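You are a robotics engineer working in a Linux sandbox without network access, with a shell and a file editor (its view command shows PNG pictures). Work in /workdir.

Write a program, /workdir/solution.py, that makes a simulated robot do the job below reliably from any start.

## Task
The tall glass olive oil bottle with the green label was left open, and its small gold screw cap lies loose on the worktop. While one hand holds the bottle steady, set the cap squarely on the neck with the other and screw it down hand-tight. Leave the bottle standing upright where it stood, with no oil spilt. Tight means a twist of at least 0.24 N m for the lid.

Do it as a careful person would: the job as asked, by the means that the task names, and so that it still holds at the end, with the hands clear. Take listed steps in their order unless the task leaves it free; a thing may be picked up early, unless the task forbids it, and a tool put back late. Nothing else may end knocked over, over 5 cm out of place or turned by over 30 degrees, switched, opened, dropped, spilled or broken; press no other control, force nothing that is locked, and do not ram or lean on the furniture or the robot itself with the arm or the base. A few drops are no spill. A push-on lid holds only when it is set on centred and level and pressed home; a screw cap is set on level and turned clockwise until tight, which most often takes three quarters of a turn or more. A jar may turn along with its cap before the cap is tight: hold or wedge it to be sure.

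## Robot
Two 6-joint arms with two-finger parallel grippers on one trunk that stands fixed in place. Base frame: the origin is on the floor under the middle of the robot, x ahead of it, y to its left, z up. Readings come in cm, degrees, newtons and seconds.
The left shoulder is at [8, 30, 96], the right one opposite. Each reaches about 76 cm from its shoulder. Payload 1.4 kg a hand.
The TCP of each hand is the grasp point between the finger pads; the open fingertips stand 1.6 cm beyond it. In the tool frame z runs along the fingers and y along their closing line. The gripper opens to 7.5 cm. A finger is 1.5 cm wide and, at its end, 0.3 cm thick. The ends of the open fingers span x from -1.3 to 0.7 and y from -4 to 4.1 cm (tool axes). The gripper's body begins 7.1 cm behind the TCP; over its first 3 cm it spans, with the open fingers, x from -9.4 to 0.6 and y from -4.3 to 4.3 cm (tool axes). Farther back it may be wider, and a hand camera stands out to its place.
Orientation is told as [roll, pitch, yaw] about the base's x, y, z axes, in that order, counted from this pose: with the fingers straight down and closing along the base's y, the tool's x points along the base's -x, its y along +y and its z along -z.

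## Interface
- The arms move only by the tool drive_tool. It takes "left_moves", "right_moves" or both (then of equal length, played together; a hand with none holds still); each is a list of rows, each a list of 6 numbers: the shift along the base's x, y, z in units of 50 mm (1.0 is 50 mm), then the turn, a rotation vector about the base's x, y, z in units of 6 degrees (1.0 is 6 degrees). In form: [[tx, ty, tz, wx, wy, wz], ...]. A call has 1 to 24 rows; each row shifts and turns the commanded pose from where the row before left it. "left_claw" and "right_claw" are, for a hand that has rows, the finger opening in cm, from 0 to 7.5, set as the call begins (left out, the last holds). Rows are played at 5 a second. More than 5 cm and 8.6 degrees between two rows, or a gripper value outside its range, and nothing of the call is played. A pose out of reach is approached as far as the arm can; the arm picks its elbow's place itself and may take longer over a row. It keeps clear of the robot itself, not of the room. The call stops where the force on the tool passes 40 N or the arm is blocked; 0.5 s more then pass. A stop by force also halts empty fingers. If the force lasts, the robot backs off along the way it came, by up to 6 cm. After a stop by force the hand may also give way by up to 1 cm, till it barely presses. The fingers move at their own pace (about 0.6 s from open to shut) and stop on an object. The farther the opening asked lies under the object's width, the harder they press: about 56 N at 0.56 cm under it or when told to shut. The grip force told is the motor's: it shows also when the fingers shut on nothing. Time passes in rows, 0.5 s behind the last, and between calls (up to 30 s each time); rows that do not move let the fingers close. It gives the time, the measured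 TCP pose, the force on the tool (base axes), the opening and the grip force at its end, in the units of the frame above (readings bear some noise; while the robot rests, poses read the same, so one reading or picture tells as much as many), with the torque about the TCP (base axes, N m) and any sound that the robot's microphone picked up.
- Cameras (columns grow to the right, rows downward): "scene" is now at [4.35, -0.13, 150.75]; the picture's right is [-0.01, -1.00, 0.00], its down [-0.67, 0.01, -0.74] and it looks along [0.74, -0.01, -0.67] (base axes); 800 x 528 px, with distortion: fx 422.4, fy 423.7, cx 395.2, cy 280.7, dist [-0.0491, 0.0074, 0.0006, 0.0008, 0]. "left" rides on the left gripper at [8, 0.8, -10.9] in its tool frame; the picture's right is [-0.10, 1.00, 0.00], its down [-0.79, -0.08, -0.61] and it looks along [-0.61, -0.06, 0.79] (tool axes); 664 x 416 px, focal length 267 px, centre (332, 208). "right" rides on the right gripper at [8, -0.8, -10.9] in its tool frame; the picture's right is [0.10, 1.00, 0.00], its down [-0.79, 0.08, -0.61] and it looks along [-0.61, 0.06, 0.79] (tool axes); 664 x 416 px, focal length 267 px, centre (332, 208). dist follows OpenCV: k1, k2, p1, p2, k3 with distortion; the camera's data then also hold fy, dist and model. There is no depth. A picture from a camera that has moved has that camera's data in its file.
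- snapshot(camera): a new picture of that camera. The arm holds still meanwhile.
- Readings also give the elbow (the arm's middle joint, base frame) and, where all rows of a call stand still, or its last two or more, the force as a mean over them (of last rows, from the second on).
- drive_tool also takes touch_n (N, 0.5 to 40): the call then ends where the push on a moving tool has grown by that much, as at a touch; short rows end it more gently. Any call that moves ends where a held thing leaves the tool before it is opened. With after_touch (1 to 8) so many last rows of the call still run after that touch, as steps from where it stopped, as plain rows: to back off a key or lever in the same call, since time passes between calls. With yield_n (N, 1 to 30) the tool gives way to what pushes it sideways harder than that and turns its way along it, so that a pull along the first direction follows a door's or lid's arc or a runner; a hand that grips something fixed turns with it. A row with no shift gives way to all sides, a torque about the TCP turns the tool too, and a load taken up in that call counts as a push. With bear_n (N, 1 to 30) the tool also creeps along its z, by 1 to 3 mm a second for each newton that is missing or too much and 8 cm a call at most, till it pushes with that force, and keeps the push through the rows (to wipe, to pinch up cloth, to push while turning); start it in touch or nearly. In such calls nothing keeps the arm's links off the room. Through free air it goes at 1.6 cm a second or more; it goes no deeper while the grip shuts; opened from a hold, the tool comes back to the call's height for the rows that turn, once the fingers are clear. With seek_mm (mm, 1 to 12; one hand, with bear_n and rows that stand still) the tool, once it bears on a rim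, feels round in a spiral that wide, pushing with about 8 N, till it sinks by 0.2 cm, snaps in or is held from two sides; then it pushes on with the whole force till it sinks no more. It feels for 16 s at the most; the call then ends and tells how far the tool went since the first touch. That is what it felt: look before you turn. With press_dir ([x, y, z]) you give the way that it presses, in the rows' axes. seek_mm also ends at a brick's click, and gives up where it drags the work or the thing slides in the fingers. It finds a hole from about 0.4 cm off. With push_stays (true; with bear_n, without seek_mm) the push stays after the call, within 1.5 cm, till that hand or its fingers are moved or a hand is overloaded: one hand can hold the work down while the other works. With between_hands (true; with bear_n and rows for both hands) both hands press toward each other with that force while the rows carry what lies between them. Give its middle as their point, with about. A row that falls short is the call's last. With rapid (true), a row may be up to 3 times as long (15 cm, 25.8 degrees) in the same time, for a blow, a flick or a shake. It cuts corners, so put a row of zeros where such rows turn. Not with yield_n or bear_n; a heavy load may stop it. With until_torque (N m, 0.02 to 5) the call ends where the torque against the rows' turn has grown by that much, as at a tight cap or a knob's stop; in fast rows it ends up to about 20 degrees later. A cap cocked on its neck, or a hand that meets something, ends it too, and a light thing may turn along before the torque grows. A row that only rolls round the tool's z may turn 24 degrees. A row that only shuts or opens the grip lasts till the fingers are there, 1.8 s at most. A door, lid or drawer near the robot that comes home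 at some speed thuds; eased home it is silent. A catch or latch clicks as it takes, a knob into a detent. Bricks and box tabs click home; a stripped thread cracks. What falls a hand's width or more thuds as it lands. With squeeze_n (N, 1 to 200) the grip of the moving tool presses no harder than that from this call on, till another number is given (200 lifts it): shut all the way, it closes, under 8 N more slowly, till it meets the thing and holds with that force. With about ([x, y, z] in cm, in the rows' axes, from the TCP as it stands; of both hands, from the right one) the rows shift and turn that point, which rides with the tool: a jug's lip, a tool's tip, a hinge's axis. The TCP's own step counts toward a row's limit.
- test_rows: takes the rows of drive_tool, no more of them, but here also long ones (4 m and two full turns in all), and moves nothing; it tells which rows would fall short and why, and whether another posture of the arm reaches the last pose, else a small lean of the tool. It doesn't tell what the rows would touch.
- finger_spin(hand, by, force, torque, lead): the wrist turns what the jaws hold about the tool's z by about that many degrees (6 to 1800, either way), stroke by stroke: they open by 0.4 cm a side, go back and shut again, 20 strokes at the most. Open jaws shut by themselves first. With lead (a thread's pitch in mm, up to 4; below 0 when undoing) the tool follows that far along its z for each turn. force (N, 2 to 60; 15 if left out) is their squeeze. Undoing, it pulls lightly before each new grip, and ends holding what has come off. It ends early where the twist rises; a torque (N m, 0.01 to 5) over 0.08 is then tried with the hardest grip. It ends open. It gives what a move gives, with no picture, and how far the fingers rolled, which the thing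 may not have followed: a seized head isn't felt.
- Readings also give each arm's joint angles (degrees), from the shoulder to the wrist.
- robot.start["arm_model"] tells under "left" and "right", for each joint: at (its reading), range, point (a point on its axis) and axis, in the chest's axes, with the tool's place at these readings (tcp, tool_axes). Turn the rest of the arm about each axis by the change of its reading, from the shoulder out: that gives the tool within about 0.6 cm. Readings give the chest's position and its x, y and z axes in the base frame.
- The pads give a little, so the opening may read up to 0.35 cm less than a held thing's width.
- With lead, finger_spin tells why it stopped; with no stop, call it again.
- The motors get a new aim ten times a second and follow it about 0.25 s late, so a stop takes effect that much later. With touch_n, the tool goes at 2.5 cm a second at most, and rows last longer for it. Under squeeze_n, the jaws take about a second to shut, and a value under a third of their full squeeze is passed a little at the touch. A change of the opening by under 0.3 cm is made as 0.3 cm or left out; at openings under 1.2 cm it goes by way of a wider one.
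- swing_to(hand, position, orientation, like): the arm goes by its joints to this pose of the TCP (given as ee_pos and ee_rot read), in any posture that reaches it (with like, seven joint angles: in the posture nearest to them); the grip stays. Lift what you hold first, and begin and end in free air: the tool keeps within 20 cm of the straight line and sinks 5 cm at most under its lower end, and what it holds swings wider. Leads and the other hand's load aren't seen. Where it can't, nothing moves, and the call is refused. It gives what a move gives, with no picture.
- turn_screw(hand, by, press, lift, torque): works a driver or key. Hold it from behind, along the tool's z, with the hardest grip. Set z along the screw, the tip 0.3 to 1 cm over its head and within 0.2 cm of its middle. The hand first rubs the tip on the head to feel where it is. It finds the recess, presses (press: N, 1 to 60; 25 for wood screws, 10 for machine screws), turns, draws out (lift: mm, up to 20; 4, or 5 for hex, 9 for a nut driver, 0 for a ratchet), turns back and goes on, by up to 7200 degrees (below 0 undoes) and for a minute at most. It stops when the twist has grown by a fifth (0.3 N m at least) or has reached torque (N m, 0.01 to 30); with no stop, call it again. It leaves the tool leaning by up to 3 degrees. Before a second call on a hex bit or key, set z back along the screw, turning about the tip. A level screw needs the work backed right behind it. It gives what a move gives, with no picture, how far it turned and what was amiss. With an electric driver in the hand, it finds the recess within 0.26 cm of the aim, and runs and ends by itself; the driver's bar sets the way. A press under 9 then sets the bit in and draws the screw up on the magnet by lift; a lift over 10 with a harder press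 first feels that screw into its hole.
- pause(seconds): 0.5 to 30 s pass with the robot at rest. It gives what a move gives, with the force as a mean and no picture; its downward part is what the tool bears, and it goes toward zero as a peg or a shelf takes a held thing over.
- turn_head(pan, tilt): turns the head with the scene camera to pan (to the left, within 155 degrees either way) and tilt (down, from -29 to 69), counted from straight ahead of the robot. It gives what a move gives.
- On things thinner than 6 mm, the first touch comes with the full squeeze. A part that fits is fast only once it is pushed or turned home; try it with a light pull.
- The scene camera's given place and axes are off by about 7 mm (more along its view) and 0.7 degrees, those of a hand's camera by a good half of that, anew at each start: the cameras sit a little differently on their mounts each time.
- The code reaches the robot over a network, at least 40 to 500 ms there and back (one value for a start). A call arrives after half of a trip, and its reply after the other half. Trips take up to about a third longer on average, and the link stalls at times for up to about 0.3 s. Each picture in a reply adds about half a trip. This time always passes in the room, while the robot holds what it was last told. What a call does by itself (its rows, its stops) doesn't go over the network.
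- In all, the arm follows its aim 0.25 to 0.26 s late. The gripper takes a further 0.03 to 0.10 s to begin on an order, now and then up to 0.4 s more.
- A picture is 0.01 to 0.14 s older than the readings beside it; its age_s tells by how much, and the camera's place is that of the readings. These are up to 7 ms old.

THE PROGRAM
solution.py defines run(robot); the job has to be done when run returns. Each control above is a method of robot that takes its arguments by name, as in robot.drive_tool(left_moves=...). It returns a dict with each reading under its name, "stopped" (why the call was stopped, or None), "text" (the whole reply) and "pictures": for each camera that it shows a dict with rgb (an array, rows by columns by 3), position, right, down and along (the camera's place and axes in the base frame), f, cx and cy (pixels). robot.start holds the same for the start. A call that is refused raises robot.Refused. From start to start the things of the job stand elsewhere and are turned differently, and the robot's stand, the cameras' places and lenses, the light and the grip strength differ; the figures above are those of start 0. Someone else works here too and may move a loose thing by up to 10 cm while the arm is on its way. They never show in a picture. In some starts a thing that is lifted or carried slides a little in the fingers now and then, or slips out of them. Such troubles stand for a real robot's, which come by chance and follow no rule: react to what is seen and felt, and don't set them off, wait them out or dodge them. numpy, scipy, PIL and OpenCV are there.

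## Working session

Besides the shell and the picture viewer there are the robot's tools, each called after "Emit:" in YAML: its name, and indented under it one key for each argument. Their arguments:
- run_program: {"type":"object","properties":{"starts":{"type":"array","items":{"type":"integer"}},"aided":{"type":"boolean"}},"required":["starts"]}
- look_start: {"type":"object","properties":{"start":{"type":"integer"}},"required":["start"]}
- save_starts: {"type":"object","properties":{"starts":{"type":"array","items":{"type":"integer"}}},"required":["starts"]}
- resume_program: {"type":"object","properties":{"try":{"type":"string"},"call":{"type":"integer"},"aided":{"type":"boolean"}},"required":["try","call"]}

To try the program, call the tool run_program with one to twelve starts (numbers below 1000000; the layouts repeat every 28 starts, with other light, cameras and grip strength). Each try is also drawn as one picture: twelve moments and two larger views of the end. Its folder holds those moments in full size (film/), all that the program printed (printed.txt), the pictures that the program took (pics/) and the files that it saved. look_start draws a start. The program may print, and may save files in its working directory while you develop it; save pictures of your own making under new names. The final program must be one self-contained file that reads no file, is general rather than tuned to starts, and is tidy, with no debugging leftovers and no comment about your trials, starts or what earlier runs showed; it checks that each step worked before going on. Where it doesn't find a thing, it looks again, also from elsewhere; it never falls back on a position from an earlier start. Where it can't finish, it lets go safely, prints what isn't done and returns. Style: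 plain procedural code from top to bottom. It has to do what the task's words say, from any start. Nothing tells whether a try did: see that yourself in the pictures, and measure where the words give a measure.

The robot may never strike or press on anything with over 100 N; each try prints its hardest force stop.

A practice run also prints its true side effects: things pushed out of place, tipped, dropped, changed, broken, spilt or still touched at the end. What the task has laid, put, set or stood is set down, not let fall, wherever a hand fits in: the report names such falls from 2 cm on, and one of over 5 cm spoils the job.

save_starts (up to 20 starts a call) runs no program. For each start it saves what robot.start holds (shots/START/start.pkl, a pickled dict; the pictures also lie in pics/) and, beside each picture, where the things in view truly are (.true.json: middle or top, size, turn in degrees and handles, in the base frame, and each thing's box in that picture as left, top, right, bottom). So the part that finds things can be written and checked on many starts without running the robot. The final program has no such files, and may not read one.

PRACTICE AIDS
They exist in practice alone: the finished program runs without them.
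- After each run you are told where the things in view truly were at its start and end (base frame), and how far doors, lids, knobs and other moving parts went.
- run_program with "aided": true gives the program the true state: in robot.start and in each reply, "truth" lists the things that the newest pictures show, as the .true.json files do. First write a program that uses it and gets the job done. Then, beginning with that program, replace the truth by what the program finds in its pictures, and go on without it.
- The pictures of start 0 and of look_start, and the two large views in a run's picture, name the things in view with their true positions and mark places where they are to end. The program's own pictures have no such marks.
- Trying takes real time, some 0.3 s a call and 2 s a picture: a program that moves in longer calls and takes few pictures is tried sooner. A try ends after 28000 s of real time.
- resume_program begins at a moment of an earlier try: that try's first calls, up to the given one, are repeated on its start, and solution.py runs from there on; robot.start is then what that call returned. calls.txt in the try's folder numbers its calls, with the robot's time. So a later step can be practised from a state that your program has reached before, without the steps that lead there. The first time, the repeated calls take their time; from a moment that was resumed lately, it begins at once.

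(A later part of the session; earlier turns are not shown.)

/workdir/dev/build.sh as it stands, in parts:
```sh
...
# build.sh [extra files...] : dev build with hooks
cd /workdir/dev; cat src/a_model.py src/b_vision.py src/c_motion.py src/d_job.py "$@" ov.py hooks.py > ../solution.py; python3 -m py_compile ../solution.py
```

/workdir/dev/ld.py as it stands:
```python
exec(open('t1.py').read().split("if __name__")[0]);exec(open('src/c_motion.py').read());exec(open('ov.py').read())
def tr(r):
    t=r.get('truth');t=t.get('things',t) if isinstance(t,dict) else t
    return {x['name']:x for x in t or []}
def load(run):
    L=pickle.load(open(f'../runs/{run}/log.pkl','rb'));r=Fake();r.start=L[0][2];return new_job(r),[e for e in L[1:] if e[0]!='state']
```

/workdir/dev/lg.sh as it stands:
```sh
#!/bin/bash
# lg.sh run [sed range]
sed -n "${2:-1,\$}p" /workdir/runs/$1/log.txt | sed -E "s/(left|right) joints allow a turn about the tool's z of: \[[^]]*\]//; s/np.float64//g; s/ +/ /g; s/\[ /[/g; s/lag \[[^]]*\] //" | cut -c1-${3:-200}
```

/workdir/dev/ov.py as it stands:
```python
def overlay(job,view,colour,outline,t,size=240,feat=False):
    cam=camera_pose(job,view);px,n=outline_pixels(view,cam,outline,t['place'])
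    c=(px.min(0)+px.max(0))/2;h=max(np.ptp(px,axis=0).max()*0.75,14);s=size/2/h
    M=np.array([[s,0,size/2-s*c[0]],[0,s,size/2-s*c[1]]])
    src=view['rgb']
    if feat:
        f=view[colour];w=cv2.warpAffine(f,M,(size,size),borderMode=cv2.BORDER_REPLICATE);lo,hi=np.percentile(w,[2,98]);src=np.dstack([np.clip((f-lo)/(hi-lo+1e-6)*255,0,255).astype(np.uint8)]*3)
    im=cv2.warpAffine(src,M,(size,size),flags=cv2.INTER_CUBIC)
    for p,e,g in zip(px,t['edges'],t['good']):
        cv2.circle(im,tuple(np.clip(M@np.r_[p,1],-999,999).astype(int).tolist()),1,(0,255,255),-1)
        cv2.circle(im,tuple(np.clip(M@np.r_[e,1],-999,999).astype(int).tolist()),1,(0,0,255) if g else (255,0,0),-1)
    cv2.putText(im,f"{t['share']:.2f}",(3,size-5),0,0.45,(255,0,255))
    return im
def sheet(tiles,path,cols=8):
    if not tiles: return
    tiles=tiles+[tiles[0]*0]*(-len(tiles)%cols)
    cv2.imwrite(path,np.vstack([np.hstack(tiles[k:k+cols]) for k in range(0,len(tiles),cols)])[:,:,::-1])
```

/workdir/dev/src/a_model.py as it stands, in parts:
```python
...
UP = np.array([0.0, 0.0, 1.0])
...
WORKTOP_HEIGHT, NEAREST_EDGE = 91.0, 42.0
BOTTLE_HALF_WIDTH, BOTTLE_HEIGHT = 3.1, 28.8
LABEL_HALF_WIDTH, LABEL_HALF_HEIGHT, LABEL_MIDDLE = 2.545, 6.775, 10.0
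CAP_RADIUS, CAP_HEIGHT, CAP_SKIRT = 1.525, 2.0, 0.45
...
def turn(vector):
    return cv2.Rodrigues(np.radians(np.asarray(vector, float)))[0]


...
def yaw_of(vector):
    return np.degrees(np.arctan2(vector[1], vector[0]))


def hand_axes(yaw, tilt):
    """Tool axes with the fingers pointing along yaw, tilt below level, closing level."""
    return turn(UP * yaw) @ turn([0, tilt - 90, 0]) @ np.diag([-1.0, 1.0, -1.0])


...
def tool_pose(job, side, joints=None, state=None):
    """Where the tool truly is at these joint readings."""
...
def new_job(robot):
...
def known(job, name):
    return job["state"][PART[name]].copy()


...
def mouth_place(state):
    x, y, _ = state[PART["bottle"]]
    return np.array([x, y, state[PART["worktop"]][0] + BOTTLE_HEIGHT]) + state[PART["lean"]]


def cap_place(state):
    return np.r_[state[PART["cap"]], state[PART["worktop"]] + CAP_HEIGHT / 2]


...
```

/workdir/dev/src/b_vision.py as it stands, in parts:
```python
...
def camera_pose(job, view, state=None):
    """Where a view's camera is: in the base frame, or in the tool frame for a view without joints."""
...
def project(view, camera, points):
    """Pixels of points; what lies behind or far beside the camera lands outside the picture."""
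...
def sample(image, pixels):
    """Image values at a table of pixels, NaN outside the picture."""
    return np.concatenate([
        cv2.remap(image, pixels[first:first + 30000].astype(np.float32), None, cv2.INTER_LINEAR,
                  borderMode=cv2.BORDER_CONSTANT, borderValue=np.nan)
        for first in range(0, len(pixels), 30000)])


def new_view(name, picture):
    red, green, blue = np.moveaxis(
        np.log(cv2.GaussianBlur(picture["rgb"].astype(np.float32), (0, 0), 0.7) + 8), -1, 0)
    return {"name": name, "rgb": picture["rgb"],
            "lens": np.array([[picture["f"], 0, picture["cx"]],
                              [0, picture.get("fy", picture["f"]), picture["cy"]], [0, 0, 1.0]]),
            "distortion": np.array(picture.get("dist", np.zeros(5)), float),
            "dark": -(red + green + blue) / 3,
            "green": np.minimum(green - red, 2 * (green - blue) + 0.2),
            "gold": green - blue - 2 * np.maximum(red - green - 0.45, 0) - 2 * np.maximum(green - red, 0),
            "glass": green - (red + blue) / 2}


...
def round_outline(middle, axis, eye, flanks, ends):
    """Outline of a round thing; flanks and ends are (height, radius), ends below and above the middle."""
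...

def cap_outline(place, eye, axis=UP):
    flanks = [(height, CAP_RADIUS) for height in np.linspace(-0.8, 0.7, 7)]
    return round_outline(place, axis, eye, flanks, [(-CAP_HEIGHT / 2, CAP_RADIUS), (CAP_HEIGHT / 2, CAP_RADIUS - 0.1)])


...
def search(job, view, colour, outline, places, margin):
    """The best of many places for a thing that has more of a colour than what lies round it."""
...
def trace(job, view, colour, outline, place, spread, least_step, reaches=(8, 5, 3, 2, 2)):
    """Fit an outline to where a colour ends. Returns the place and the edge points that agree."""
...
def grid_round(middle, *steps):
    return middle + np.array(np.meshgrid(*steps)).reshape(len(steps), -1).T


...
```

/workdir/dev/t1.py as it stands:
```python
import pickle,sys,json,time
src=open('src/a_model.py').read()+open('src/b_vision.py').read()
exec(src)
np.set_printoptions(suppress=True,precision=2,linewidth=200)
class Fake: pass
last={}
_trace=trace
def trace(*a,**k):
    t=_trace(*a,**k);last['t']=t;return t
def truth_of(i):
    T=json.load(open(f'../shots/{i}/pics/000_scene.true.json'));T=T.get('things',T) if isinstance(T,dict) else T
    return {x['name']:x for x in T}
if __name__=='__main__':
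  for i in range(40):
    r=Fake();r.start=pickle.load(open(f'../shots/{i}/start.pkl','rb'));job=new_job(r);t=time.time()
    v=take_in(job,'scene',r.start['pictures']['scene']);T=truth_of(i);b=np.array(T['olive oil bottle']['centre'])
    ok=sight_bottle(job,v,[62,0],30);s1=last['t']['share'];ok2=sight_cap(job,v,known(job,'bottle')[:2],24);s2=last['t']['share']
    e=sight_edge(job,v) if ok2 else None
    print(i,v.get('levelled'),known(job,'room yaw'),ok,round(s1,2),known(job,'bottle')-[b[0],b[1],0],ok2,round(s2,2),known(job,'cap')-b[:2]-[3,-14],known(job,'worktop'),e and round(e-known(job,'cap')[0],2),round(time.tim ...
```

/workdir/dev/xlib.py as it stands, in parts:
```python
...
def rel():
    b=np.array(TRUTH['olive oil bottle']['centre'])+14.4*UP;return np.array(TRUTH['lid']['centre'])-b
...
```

View /tmp/m.png

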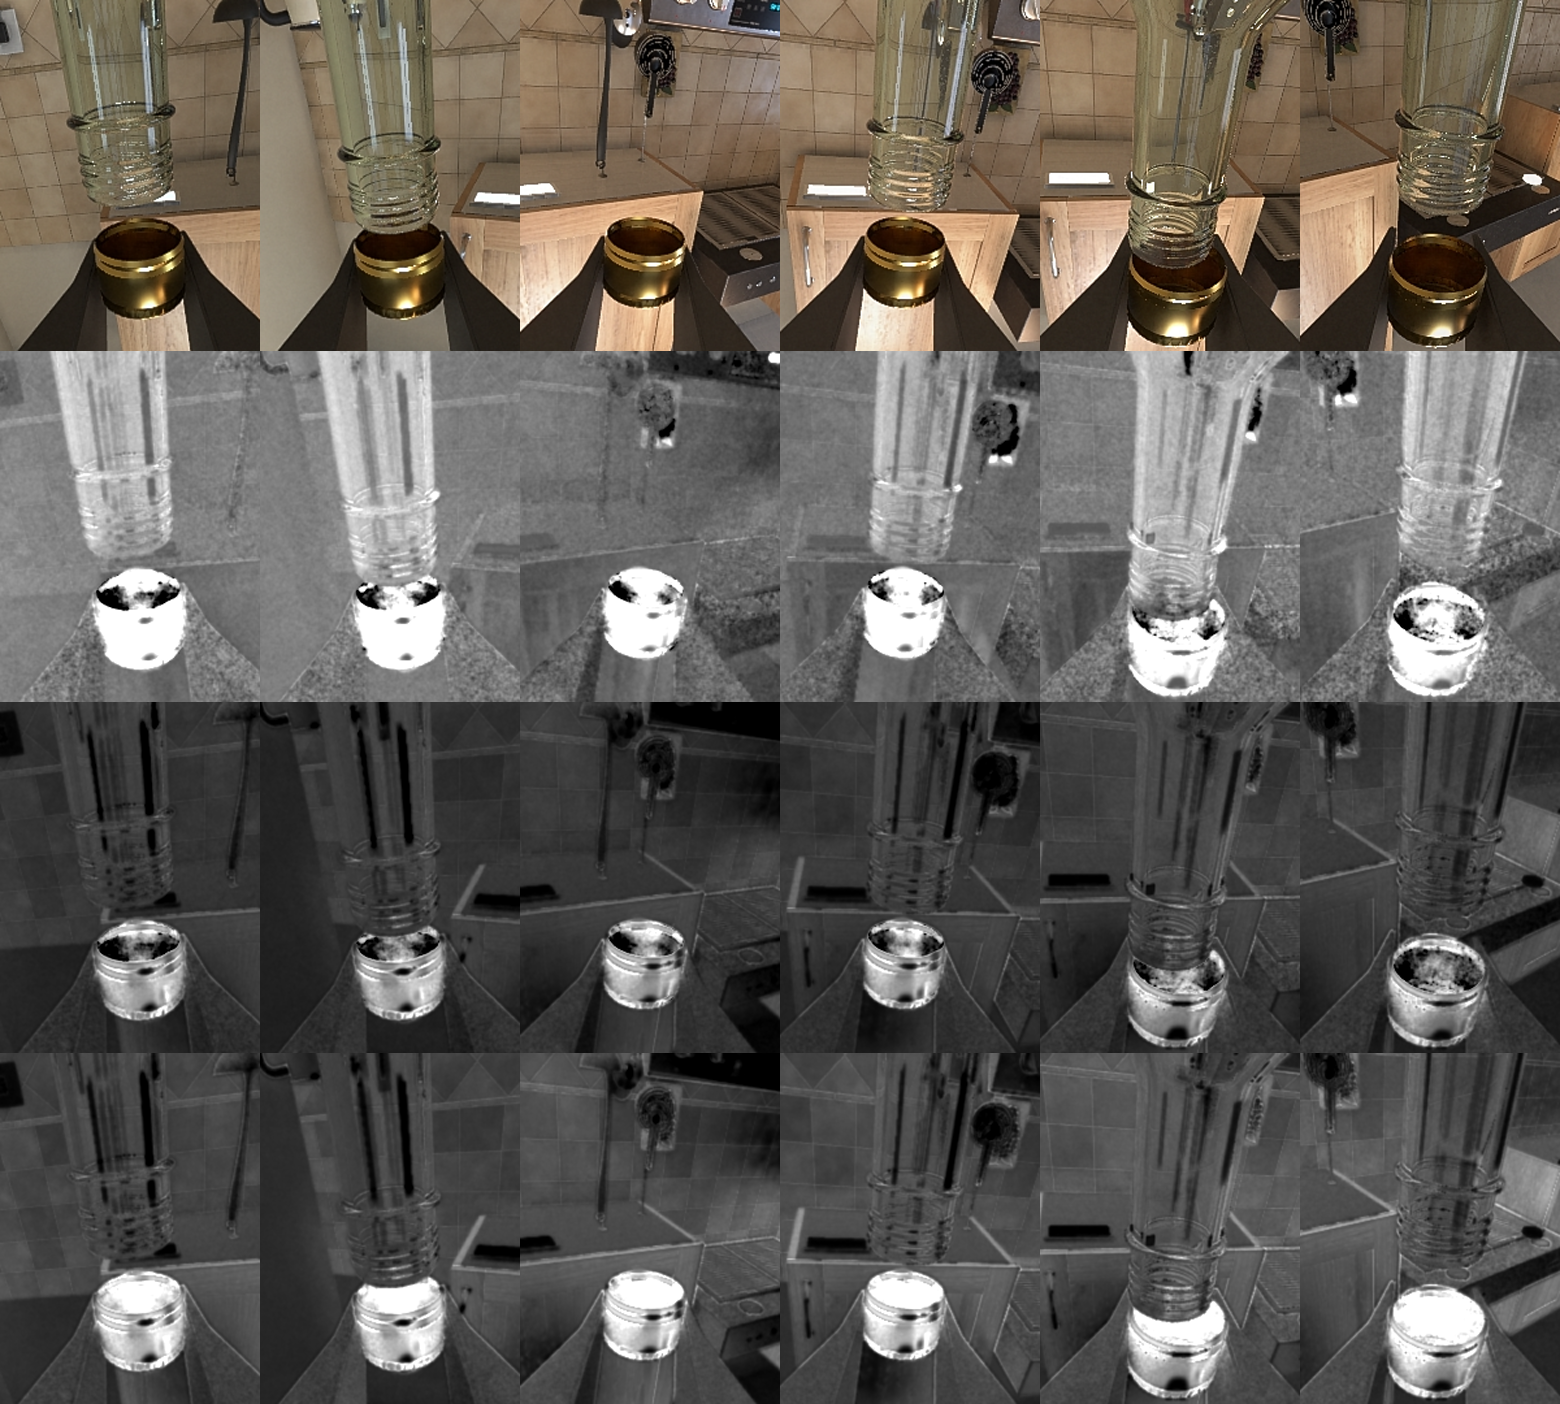

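```bash
cd /workdir/dev; cat > t17.py <<'EOF'
exec(open('ld.py').read())
def views(run):
    L=pickle.load(open(f'../runs/{run}/log.pkl','rb'));r=Fake();r.start=L[0][2];job=new_job(r);out=[]
    for a,b in zip(L,L[1:]):
        if b[0]=='state' and b[1]['name']!='scene':
            n=b[1]['name'];v=new_view(n,a[2]['pictures'][n]);v['joints']=b[1]['joints'];out.append((v,b[2],tr(a[2]),a[2]))
    return job,out
if __name__=='__main__':
  tiles=[]
  for run in ('010_start2','010_start17','010_start16'):
    job,vs=views(run)
    for v,st,T,rep in vs[-4:]:
        job['state']=st;cam=camera_pose(job,v);M=mouth_place(st)
        t=(cam[0]-M)*[1,1,0];d=np.linalg.norm(t);t/=d;ac=np.cross(UP,t)
        hs=np.arange(1,-9,-0.02);rs=np.arange(-2.2,2.2,0.02)
        near=np.abs(rs)/d
        P=M+hs[:,None,None]*UP+(np.abs(rs)*near)[None,:,None]*t+(rs*np.sqrt(1-near**2))[None,:,None]*ac
        px=project(v,cam,P)
        a=np.nan_to_num(sample(v['rgb'].astype(np.float32),px)).astype(np.uint8);g=np.nan_to_num(sample(v['glass'],px))
        g=np.dstack([np.clip((g+0.08)/0.23*255,0,255).astype(np.uint8)]*3)
        for im in (a,g):
            for k in range(0,500,50): im[k,:12]=(255,0,0)
            for r in (-1.25,0,1.25): im[::6,int(round((r+2.2)/0.02))]=(255,0,255)
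        tiles.append(np.vstack([a,g]))
  cv2.imwrite('/tmp/m.png',np.hstack(tiles[:3]+tiles[4:7]+tiles[9:12])[:,:,::-1])
EOF
python3 t17.py
```

```text
(no output)
```

View /tmp/m.png

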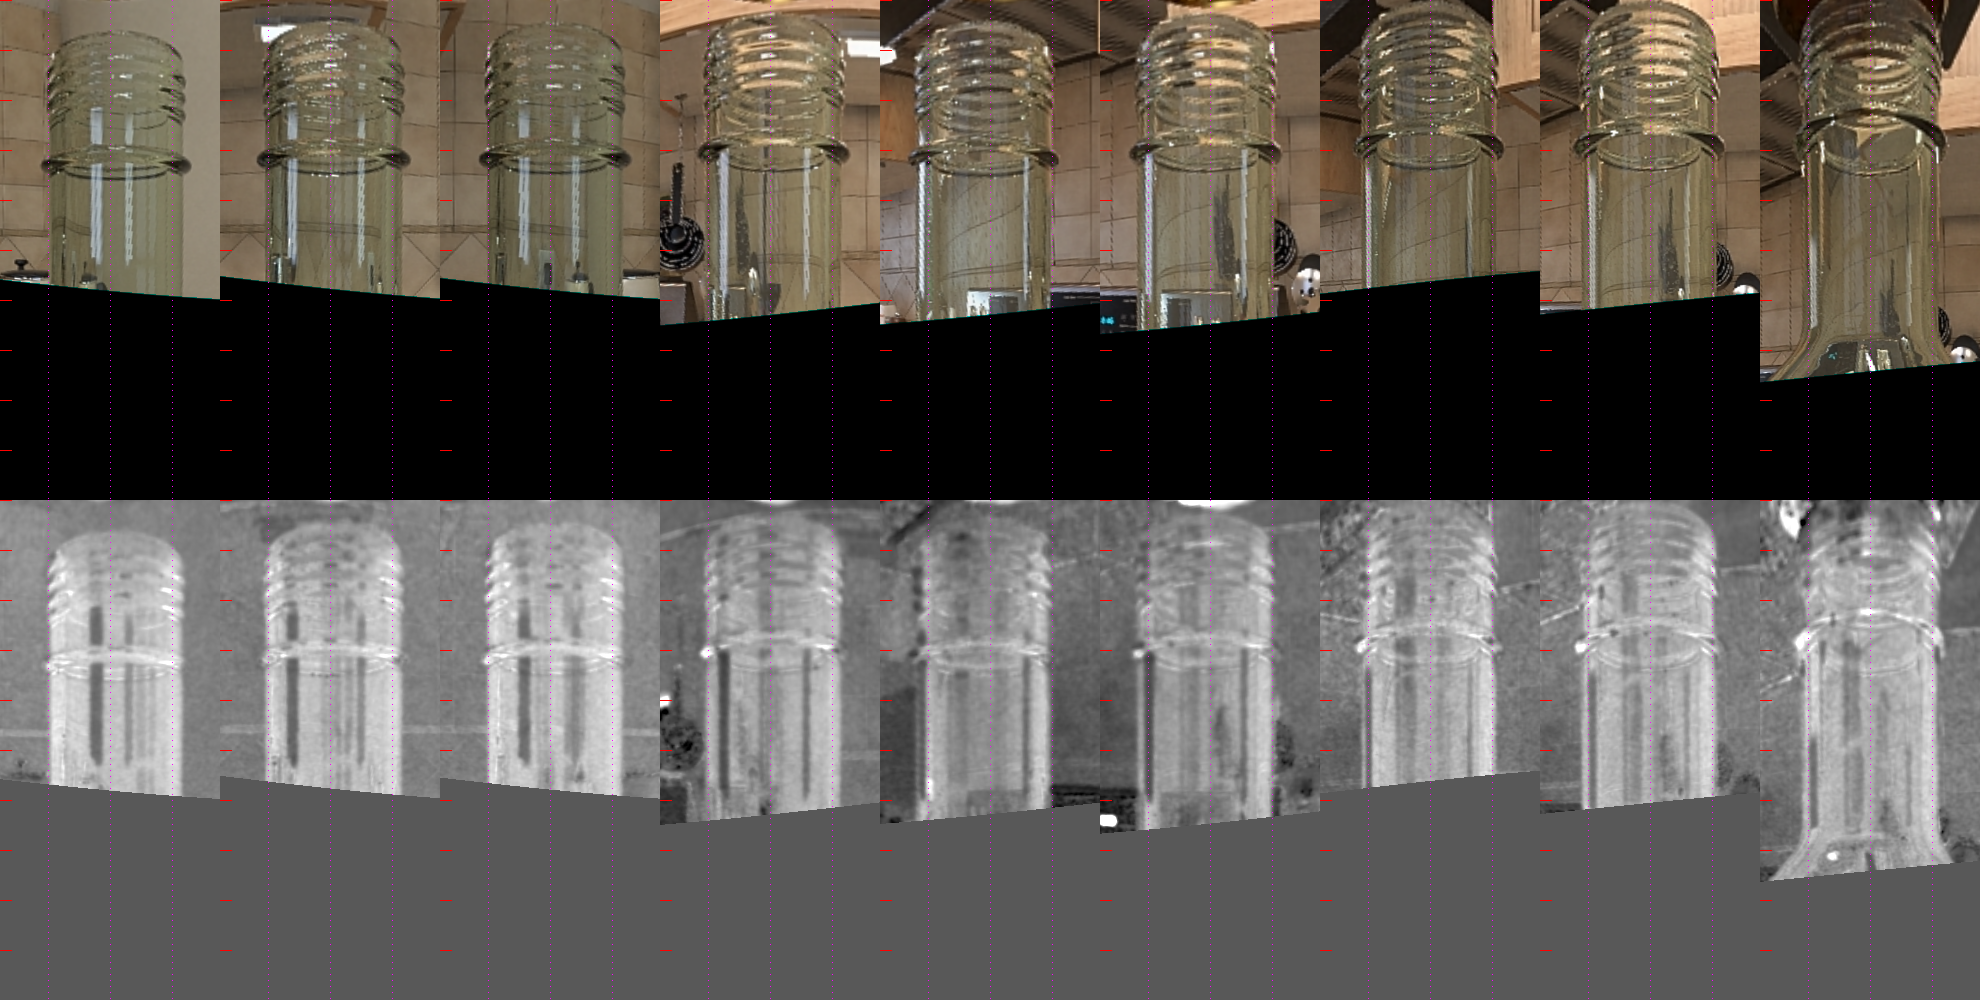

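```bash
cd /workdir/dev; python3 - <<'EOF'
import re
p='src/b_vision.py';s=open(p).read()
s=s.replace('''            "glass": green - (red + blue) / 2}''','''            "warm": (red + green) / 2 - blue,
            "glass": green - (red + blue) / 2}''')
s=s.replace('''def cap_outline(place, eye, axis=UP):
    flanks = [(height, CAP_RADIUS) for height in np.linspace(-0.8, 0.7, 7)]
    return round_outline(place, axis, eye, flanks, [(-CAP_HEIGHT / 2, CAP_RADIUS), (CAP_HEIGHT / 2, CAP_RADIUS - 0.1)])
''','''def cap_outline(place, eye, axis=UP, skirt=0.0):
    flanks = [(height, CAP_RADIUS) for height in np.linspace(-0.8 - skirt, 0.7, 7)]
    ends = [(-CAP_HEIGHT / 2 - skirt, CAP_RADIUS), (CAP_HEIGHT / 2, CAP_RADIUS - 0.1)]
    return round_outline(place, axis, eye, flanks, ends)


def held_cap_outline(place, eye):
    """The cap between the fingers, in the tool frame."""
    return cap_outline(place[:3], eye, UP @ hand_axes(0, place[3]), CAP_SKIRT)


def neck_outline(place, eye):
    """The plain glass under the neck's collar, and the mouth's rim."""
    flanks = [(height, NECK_RADIUS) for height in np.linspace(-2.0, 0.0, 12)]
    return round_outline(place - 2.6 * UP, UP, eye, flanks, [(2.6, NECK_RADIUS - 0.05)])
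''')
open(p,'w').write(s)
p='src/a_model.py';s=open(p).read()
s=s.replace("BOTTLE_HALF_WIDTH, BOTTLE_HEIGHT = 3.1, 28.8","BOTTLE_HALF_WIDTH, BOTTLE_HEIGHT, NECK_RADIUS = 3.1, 28.8, 1.31")
open(p,'w').write(s)
EOF
cat > t18.py <<'EOF'
exec(open('t17.py').read().split("if __name__")[0])
tiles=[]
for run in ('010_start2','010_start17','010_start16'):
    job,vs=views(run);cap=vs[-1][0]['name']
    for v,st,T,rep in [x for x in vs if x[0]['name']==cap][-6:]:
        job['state']=st;job['reply']=rep
        vt=dict(v,joints=None);h=known(job,'held cap')
        steps=np.arange(-1.5,1.51,0.15)
        h0=search(job,vt,'warm',held_cap_outline,grid_round(h,steps,[0],steps,[0]),0.2)
        t=trace(job,vt,'warm',held_cap_outline,h0,[0.5,0.2,0.5,4],0.15,(6,4,3,2,2));tiles.append(overlay(job,vt,'warm',held_cap_outline,t))
        p,R=tool_pose(job,cap,v['joints']);C=p+R@t['place'][:3]
        b=np.array(T['olive oil bottle']['centre'])+14.4*UP;rel=np.array(T['lid']['centre'])-b
        out=f"{run} cap {t['share']:.2f} {t['place']} prior {h} truetilt {T['lid']['tilt']}"
        if np.linalg.norm(rel[:2])<2:
            M=mouth_place(st);steps=np.arange(-0.8,0.81,0.1)
            M0=search(job,v,'glass',neck_outline,grid_round(M,steps,steps,[0]),0.15)
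            n=trace(job,v,'glass',neck_outline,M0,[0.5,0.5,0.5],0.025,(4,3,2,2));tiles.append(overlay(job,v,'glass',neck_outline,n))
            Y=turn(-UP*yaw_of(R[:,2]))
            out+=f" | neck {n['share']:.2f} d {Y@(n['place']-M)} err {Y@(C-n['place']-rel)} before {Y@(p+R@h[:3]-M-rel)}"
        print(out)
sheet(tiles,'/tmp/m.png')
EOF
python3 t18.py
```

```text
010_start2 cap 0.89 [ 0.13  0.01 -0.34  5.61] prior [ 0.25 -0.   -0.06  3.11] truetilt 1
010_start2 cap 0.86 [ 0.13  0.01 -0.33  5.51] prior [ 0.25 -0.   -0.06  3.11] truetilt 1
010_start2 cap 0.78 [-0.02 -0.01 -0.14  1.83] prior [ 0.25 -0.   -0.06  3.11] truetilt 0 | neck 0.97 d [-0.06 -0.13 -0.17] err [0.28 0.   0.27] before [ 0.29 -0.12 -0.18]
010_start2 cap 0.86 [ 0.13  0.02 -0.33  5.69] prior [ 0.25 -0.   -0.06  3.11] truetilt 1 | neck 0.94 d [-0.42 -0.04 -0.16] err [ 0.3  -0.    0.17] before [ 0.14 -0.06 -0.13]
010_start2 cap 0.86 [ 0.11  0.02 -0.31  5.19] prior [ 0.25 -0.   -0.06  3.11] truetilt 0 | neck 0.76 d [-0.32 -0.08 -0.18] err [ 0.22 -0.06  0.27] before [ 0.15 -0.16 -0.06]
010_start2 cap 0.47 [-0.83  0.03  0.61  4.44] prior [ 0.25 -0.   -0.06  3.11] truetilt 0 | neck 0.69 d [-0.32 -0.05  0.2 ] err [1.21 0.06 0.75] before [ 0.16 -0.03 -0.1 ]
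010_start17 cap 0.64 [-0.78 -0.09  1.18  2.49] prior [0.43 0.   0.04 1.92] truetilt 0
010_start17 cap 0.67 [-0.76 -0.09  1.16  2.71] prior [0.43 0.   0.04 1.92] truetilt 0
010_start17 cap 0.86 [ 0.38  0.01 -0.11  6.44] prior [0.43 0.   0.04 1.92] truetilt 0 | neck 0.69 d [-0.34 -0.07 -0.03] err [0.07 0.02 0.13] before [-0.13 -0.06  0.05]
010_start17 cap 0.75 [-0.04 -0.04  0.38  4.54] prior [0.43 0.   0.04 1.92] truetilt 0 | neck 0.80 d [0.54 0.11 0.25] err [-0.17 -0.01  0.16] before [ 0.01  0.14 -0.05]
010_start17 cap 0.67 [-0.76 -0.1   1.14  3.12] prior [0.43 0.   0.04 1.92] truetilt 0 | neck 0.74 d [ 0.84 -0.01  0.04] err [0.24 0.07 1.07] before [-0.07  0.15 -0.03]
010_start17 cap 0.81 [-0.81 -0.09  1.19  3.3 ] prior [0.43 0.   0.04 1.92] truetilt 1 | neck 0.83 d [ 1.03 -0.08  0.22] err [-0.06  0.04  1.05] before [-0.21  0.05  0.06]
010_start16 cap 0.69 [-0.18  0.03 -1.44 -1.78] prior [ 0.23 -0.   -0.05 -2.67] truetilt 1
010_start16 cap 0.78 [-0.17  0.03 -1.45 -1.79] prior [ 0.23 -0.   -0.05 -2.67] truetilt 1
010_start16 cap 0.61 [-0.11  0.01 -1.48 -2.5 ] prior [ 0.23 -0.   -0.05 -2.67] truetilt 0 | neck 0.77 d [-0.18 -0.03 -0.24] err [ 0.22 -0.08  0.53] before [ 1.49 -0.12 -0.01]
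010_start16 cap 0.72 [-0.16  0.01 -1.44 -1.79] prior [ 0.23 -0.   -0.05 -2.67] truetilt 1 | neck 0.66 d [ 0.48 -0.03  0.27] err [-0.41 -0.05  0.08] before [ 1.48 -0.09  0.04]
010_start16 cap 0.75 [-0.19  0.03 -1.43 -1.38] prior [ 0.23 -0.   -0.05 -2.67] truetilt 1 | neck 0.74 d [-0.31 -0.    0.04] err [0.32 0.01 0.25] before [ 1.39 -0.02 -0.09]
010_start16 cap 0.61 [-0.17  0.01 -1.43 -0.84] prior [ 0.23 -0.   -0.05 -2.67] truetilt 1 | neck 0.74 d [ 0.04 -0.05 -0.32] err [-0.14 -0.01  0.62] before [ 1.29 -0.06 -0.05]
```

View /tmp/m.png

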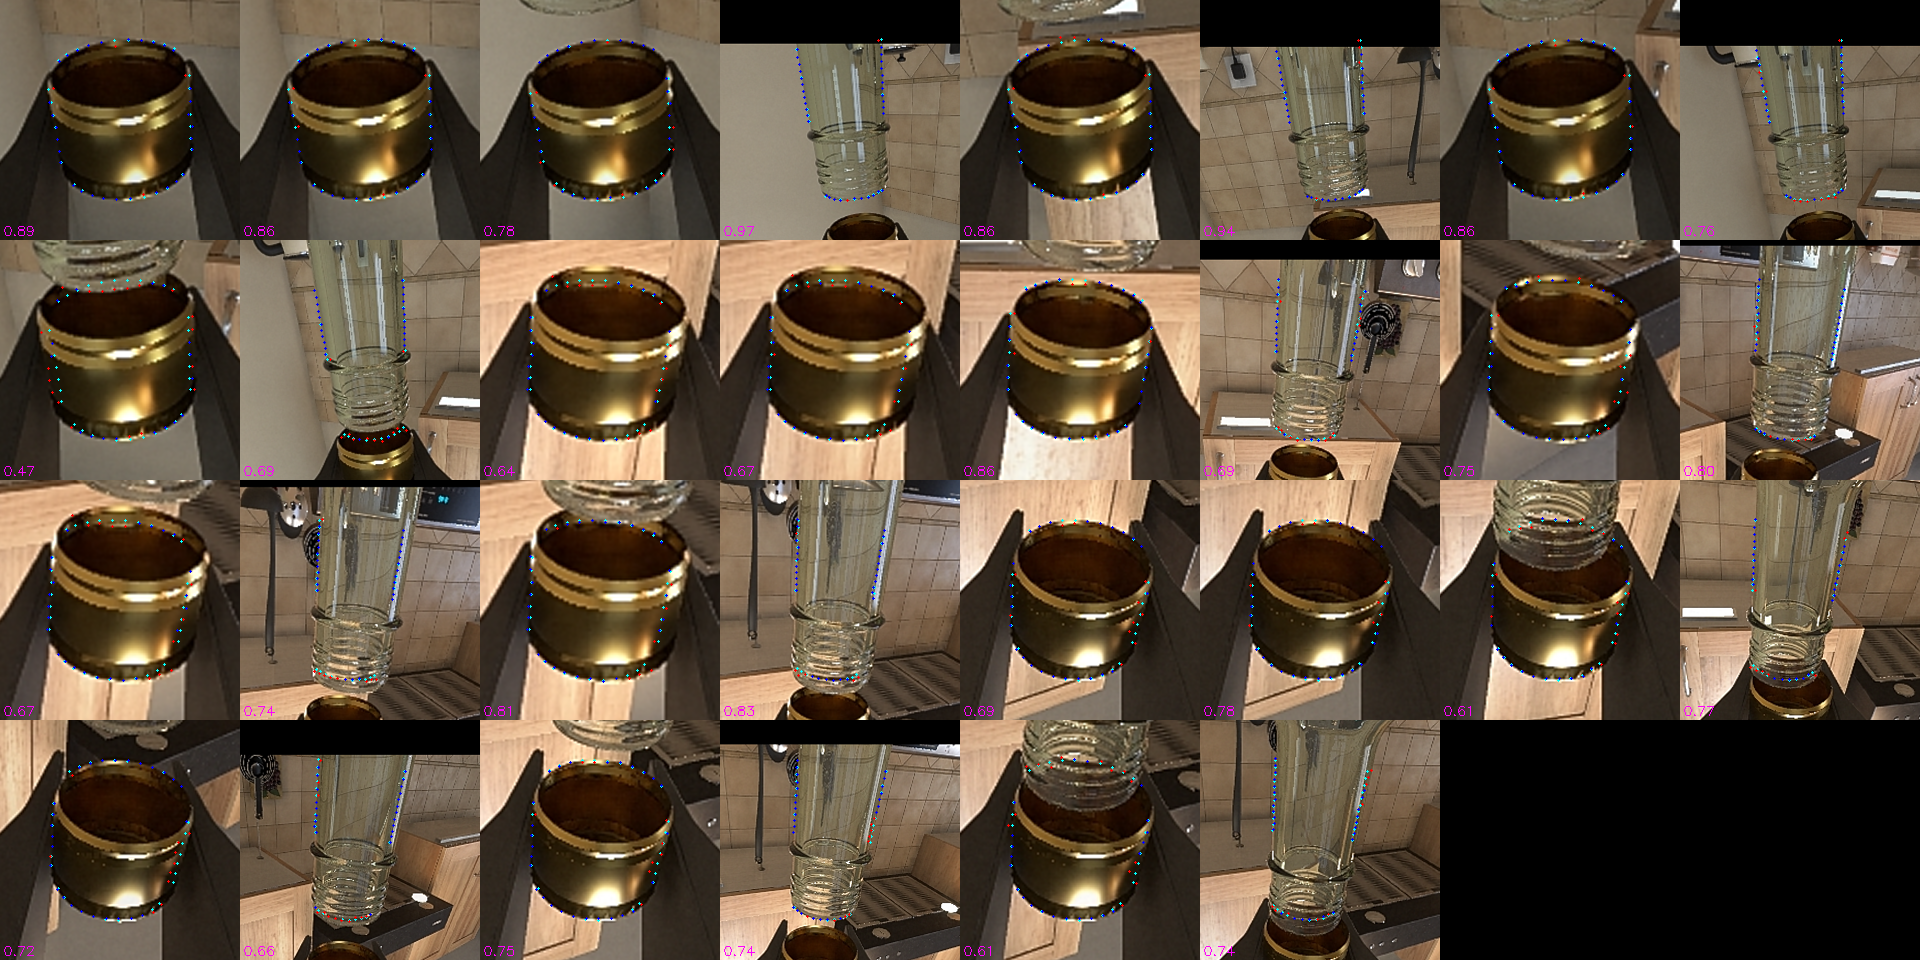

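```bash
cd /workdir/dev; sed -i 's|"warm": (red + green) / 2 - blue,|"warm": np.minimum((red + green) / 2 - blue, 0.7),|' src/b_vision.py; python3 t18.py | cut -c1-100; ./lg.sh 010_start16 '' 170 | sed -n '28,62p'; cp /tmp/m.png /tmp/m1.png; python3 - <<'EOF'
import cv2,numpy as np
a=cv2.imread('/workdir/runs/010_start16/pics/040_right.png');b=cv2.imread('/workdir/runs/010_start16/pics/037_right.png')
cv2.imwrite('/tmp/m.png',np.vstack([cv2.resize(np.hstack([a,b]),(1920,602),interpolation=cv2.INTER_CUBIC),cv2.imread('/tmp/m1.png')]))
EOF
```

```text
010_start2 cap 0.83 [ 0.17  0.02 -0.38  6.46] prior [ 0.25 -0.   -0.06  3.11] truetilt 1
010_start2 cap 0.89 [ 0.15  0.02 -0.36  5.97] prior [ 0.25 -0.   -0.06  3.11] truetilt 1
010_start2 cap 0.83 [ 0.1  -0.   -0.3   4.55] prior [ 0.25 -0.   -0.06  3.11] truetilt 0 | neck 0.97
010_start2 cap 0.83 [ 0.14  0.02 -0.35  6.1 ] prior [ 0.25 -0.   -0.06  3.11] truetilt 1 | neck 0.94
010_start2 cap 0.86 [ 0.13  0.02 -0.34  5.68] prior [ 0.25 -0.   -0.06  3.11] truetilt 0 | neck 0.76
010_start2 cap 0.67 [ 0.02  0.01 -0.24  7.03] prior [ 0.25 -0.   -0.06  3.11] truetilt 0 | neck 0.69
010_start17 cap 0.81 [ 0.41  0.01 -0.15  6.47] prior [0.43 0.   0.04 1.92] truetilt 0
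010_start17 cap 0.86 [ 0.39  0.02 -0.12  6.06] prior [0.43 0.   0.04 1.92] truetilt 0
010_start17 cap 0.83 [ 0.38  0.02 -0.11  6.18] prior [0.43 0.   0.04 1.92] truetilt 0 | neck 0.69 d 
010_start17 cap 0.89 [ 0.31  0.   -0.02  4.65] prior [0.43 0.   0.04 1.92] truetilt 0 | neck 0.80 d 
010_start17 cap 0.86 [ 0.4   0.01 -0.14  7.35] prior [0.43 0.   0.04 1.92] truetilt 0 | neck 0.74 d 
010_start17 cap 0.64 [-0.76 -0.1   1.14  3.66] prior [0.43 0.   0.04 1.92] truetilt 1 | neck 0.83 d 
010_start16 cap 0.72 [-0.17  0.04 -1.45 -1.83] prior [ 0.23 -0.   -0.05 -2.67] truetilt 1
010_start16 cap 0.78 [-0.17  0.03 -1.45 -1.85] prior [ 0.23 -0.   -0.05 -2.67] truetilt 1
010_start16 cap 0.69 [ 0.01  0.03 -1.61 -1.11] prior [ 0.23 -0.   -0.05 -2.67] truetilt 0 | neck 0.7
010_start16 cap 0.67 [-0.15  0.02 -1.45 -1.68] prior [ 0.23 -0.   -0.05 -2.67] truetilt 1 | neck 0.6
010_start16 cap 0.81 [-0.17  0.04 -1.45 -1.09] prior [ 0.23 -0.   -0.05 -2.67] truetilt 1 | neck 0.7
010_start16 cap 0.61 [-0.17  0.02 -1.44 -0.85] prior [ 0.23 -0.   -0.05 -2.67] truetilt 1 | neck 0.7
 learn True -> [67.37 -0.19 100.9 -0.53]
 trace gold 1.0 [69.82 -14.12 92.15]
 learn True -> [70.27 -14.15 91.89]
 edge None
#9 t20.1 r n11 p [35.94 -27.92 105.17] a [10.1 59.7 -0. ] F [3. -0. 2.] T [0.03 0.09 -0.01] w 7.49 
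 plan_capper () ('right', -3)
 plan_grip ('right',) ((13.853152831725453), 40, 0.3)
 plan_grip ('right',) ((16.14218416226186), 40, 0.3)
 plan_grip ('right',) ((16.14218416226186), -3, 0.0)
 plan_fetch ('right',) ('right', ((13.853152831725453), 40, 0.3))
#10 t24.2 r n14 p [63.61 -15.95 99. ] a [13.5 39.6 -0.1] F [-5. -2. -1.] T [-0.05 0.01 0.07] w 7.49 
#11 look right None oli[67.0, 0.0, 105.4] y-90 t0 lid[70.0, -14.0, 92.0] y-90 t0
 trace gold 0.97 [70.1 -13.97 91.91]
 learn True -> [70.27 -14.05 91.91]
#12 t26.4 r n4 p [67.74 -14.6 95.2 ] a [13.9 39.8 -0.1] F [-8. -3. -1.] T [-0.01 -0.07 0.02] w 7.49 
#13 look right None oli[67.0, 0.0, 105.4] y-90 t0 lid[70.0, -14.0, 92.0] y-90 t0
 trace gold 1.0 [70.17 -14.01 91.84]
 learn True -> [70.25 -14.04 91.92]
#14 t28.2 r n2 p [68.39 -14.42 95.03] a [13.9 40. 0.2] F [-8. -2. -2.] T [0.05 -0.06 0.01] w 7.49 
#15 t30.3 r n6 p [69.85 -14.13 92.86] a [13.6 40. -0. ] F [-6. -1. -1.] T [0.07 0.02 -0.03] w 7.49 
#16 t31.7 r n3 p [69.95 -14.07 92.39] a [14. 40.1 -0.1] F [2. 2. 4.] T [-0.08 0.06 -0.12] w 7.49 
#17 t33.1 r n3 p [69.92 -14.08 92.47] a [13.9 40.1 0.1] F [-8. -1. -2.] T [0.04 -0.06 0.02] w 7.49 
#18 t34.5 r n3 p [69.99 -14.08 92.97] a [13.8 39.9 0. ] F [-7. -1. -2.] T [0.02 -0.06 0.01] w 7.49 
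#19 t35.9 r n3 p [69.97 -14.1 92.43] a [13.8 40.1 -0.1] F [-3. -1. 1.] T [0.02 -0.06 -0.02] w 7.49 
#20 t37.4 r n3 p [69.93 -14.1 92.44] a [13.9 40.2 -0.1] F [-5. -1. -1.] T [0.01 -0.05 0.01] w 7.49 
#21 t38.8 r n3 p [70. -14.06 93.1 ] a [14.1 39.9 0.3] F [-8. -2. -2.] T [-0.03 -0.03 0.04] w 7.49 
 settled 0.42 [0.04 0.05 0.41] [0.23 -0.09 0.1 ]
#22 t43.0 r n6 p [69.99 -14.05 93.13] a [14.1 40.1 0.4] F [-0. -0. 1.] T [-0.08 0.04 -0.05] w 3.17 {'right_claw': 0.0, 'squeeze_n': 25} 
#23 t44.6 r n4 p [70. -14.07 94.61] a [14.2 39.8 0.4] F [-8. -1. -1.] T [0. 0.01 -0.03] w 3.17 
#24 t46.4 r n5 p [63.98 -13.13 93.74] a [16. 40.7 -0.1] F [7. 2. 0.] T [0.04 0.06 0.05] w 3.17 
#25 t47.9 r n3 p [64.05 -13.1 93.18] a [16.1 40.1 -0.1] F [6. 2. 0.] T [-0.06 0.08 -0.05] w 3.17 
 settled 0.11 [-0.01 0.1 0.05] [-0.08 0.07 0.03]
#26 t49.5 r n3 p [64.02 -13.1 93.04] a [16.2 40.1 -0. ] F [4. 1. 0.] T [0.01 0.02 -0.01] w 7.49 {'right_claw': 7.5} 
#27 t51.3 r n5 p [60.9 -13.97 97.31] a [16.3 40.4 -0. ] F [7. 2. 1.] T [-0.01 -0.04 -0.02] w 7.49 
 plan_capper () ('right', -3)
```

View /tmp/m.png

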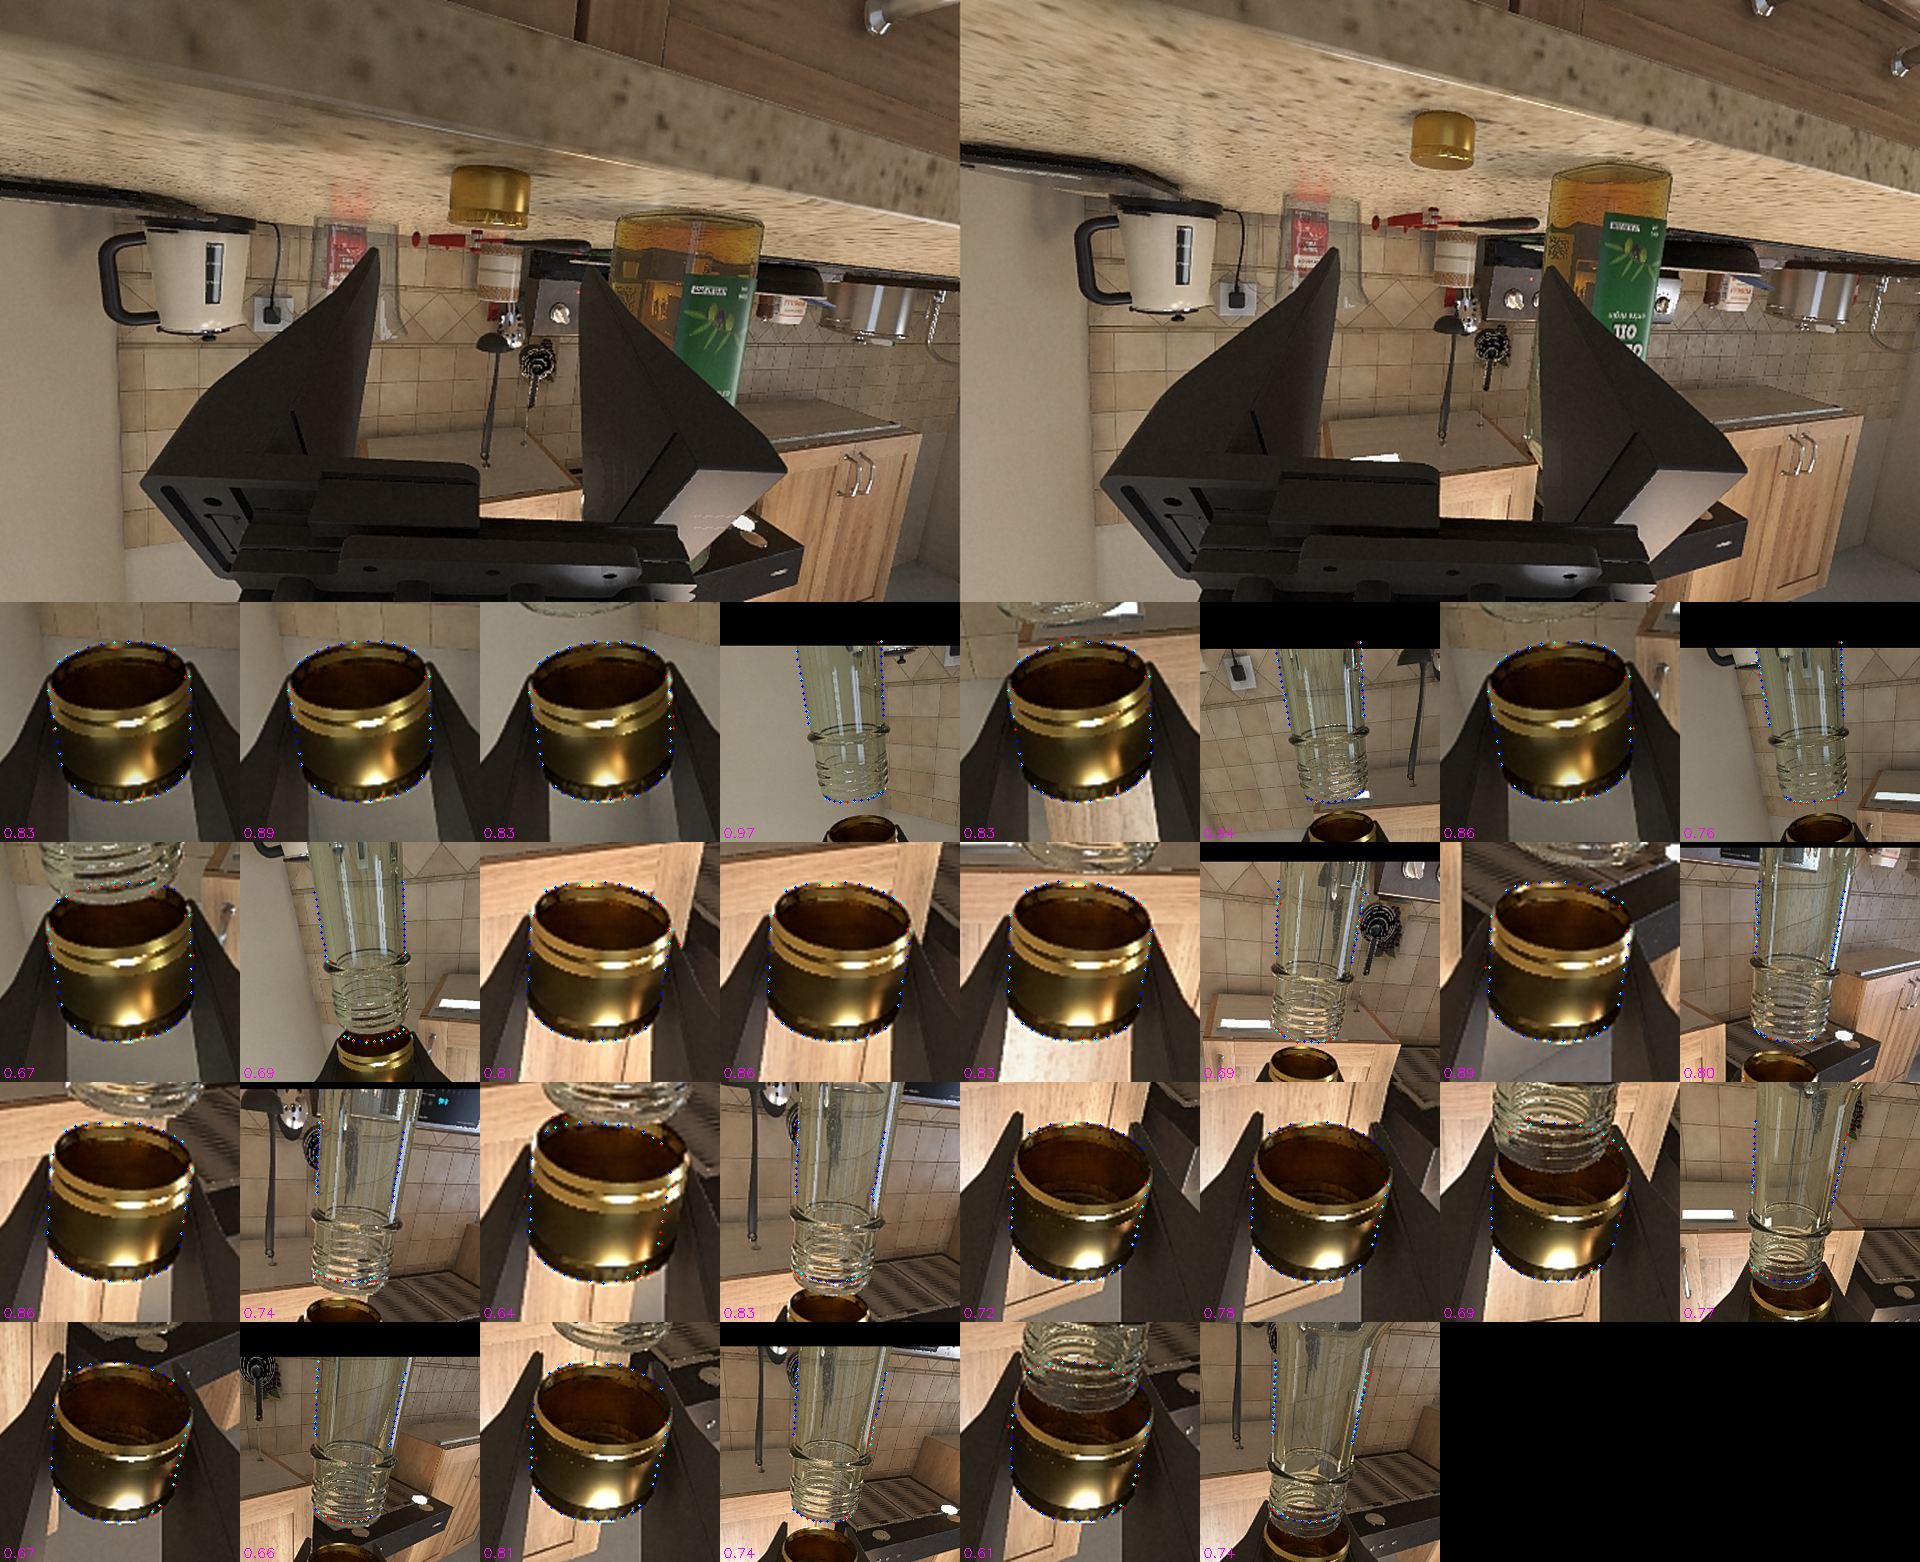

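```bash
cd /workdir/dev; cat > t19.py <<'EOF'
exec(open('t17.py').read().split("if __name__")[0])
import os
tiles=[]
for run in ('006_start1','006_start17','007_start1','007_start2','008_start16','008_start17','010_start2','010_start17','010_start16'):
    try: job,vs=views(run)
    except Exception as e: print(run,'skip',e);continue
    for k,(v,st,T,rep) in enumerate(vs):
        if len(st)!=len(job['state']) or 'lid' not in T or T['lid']['centre'][2]>92.3: continue
        job['state']=st;job['reply']=rep;last=cap_place(st)
        if np.linalg.norm(camera_pose(job,v)[0]-last)>30: continue
        out=f"{run} {k} "
        for close in (0,9):
            if close: v['gold']=cv2.morphologyEx(v['gold'],cv2.MORPH_CLOSE,np.ones((close,close),np.uint8))
            place=last
            for span,step in ((12,0.5),(0.6,0.15)):
                steps=np.arange(-span,span+0.01,step);places=grid_round(place,steps,steps,np.arange(-2,3)*step)
                places=places[np.linalg.norm(places[:,:2]-known(job,'bottle')[:2],axis=1)>4.5]
                place=search(job,v,'gold',cap_outline,places,0.25+step/2)
            t=trace(job,v,'gold',cap_outline,place,[1,1,1],0.1,(4,3,2,2));out+=f" | {t['share']:.2f} {t['place']-last}"
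            tiles.append(overlay(job,v,'gold',cap_outline,t,feat=True))
        t=trace(job,v,'gold',cap_outline,last,[1,1,1],0.1);out+=f" | prior {t['share']:.2f} {t['place']-last}"
        print(out)
sheet(tiles[-32:],'/tmp/m.png')
EOF
python3 t19.py
```

```text
Traceback (most recent call last):
  File "/workdir/dev/t19.py", line 19, in <module>
    t=trace(job,v,'gold',cap_outline,place,[1,1,1],0.1,(4,3,2,2));out+=f" | {t['share']:.2f} {t['place']-last}"
  File "<string>", line 9, in trace
IndexError: only integers, slices (`:`), ellipsis (`...`), numpy.newaxis (`None`) and integer or boolean arrays are valid indices
```

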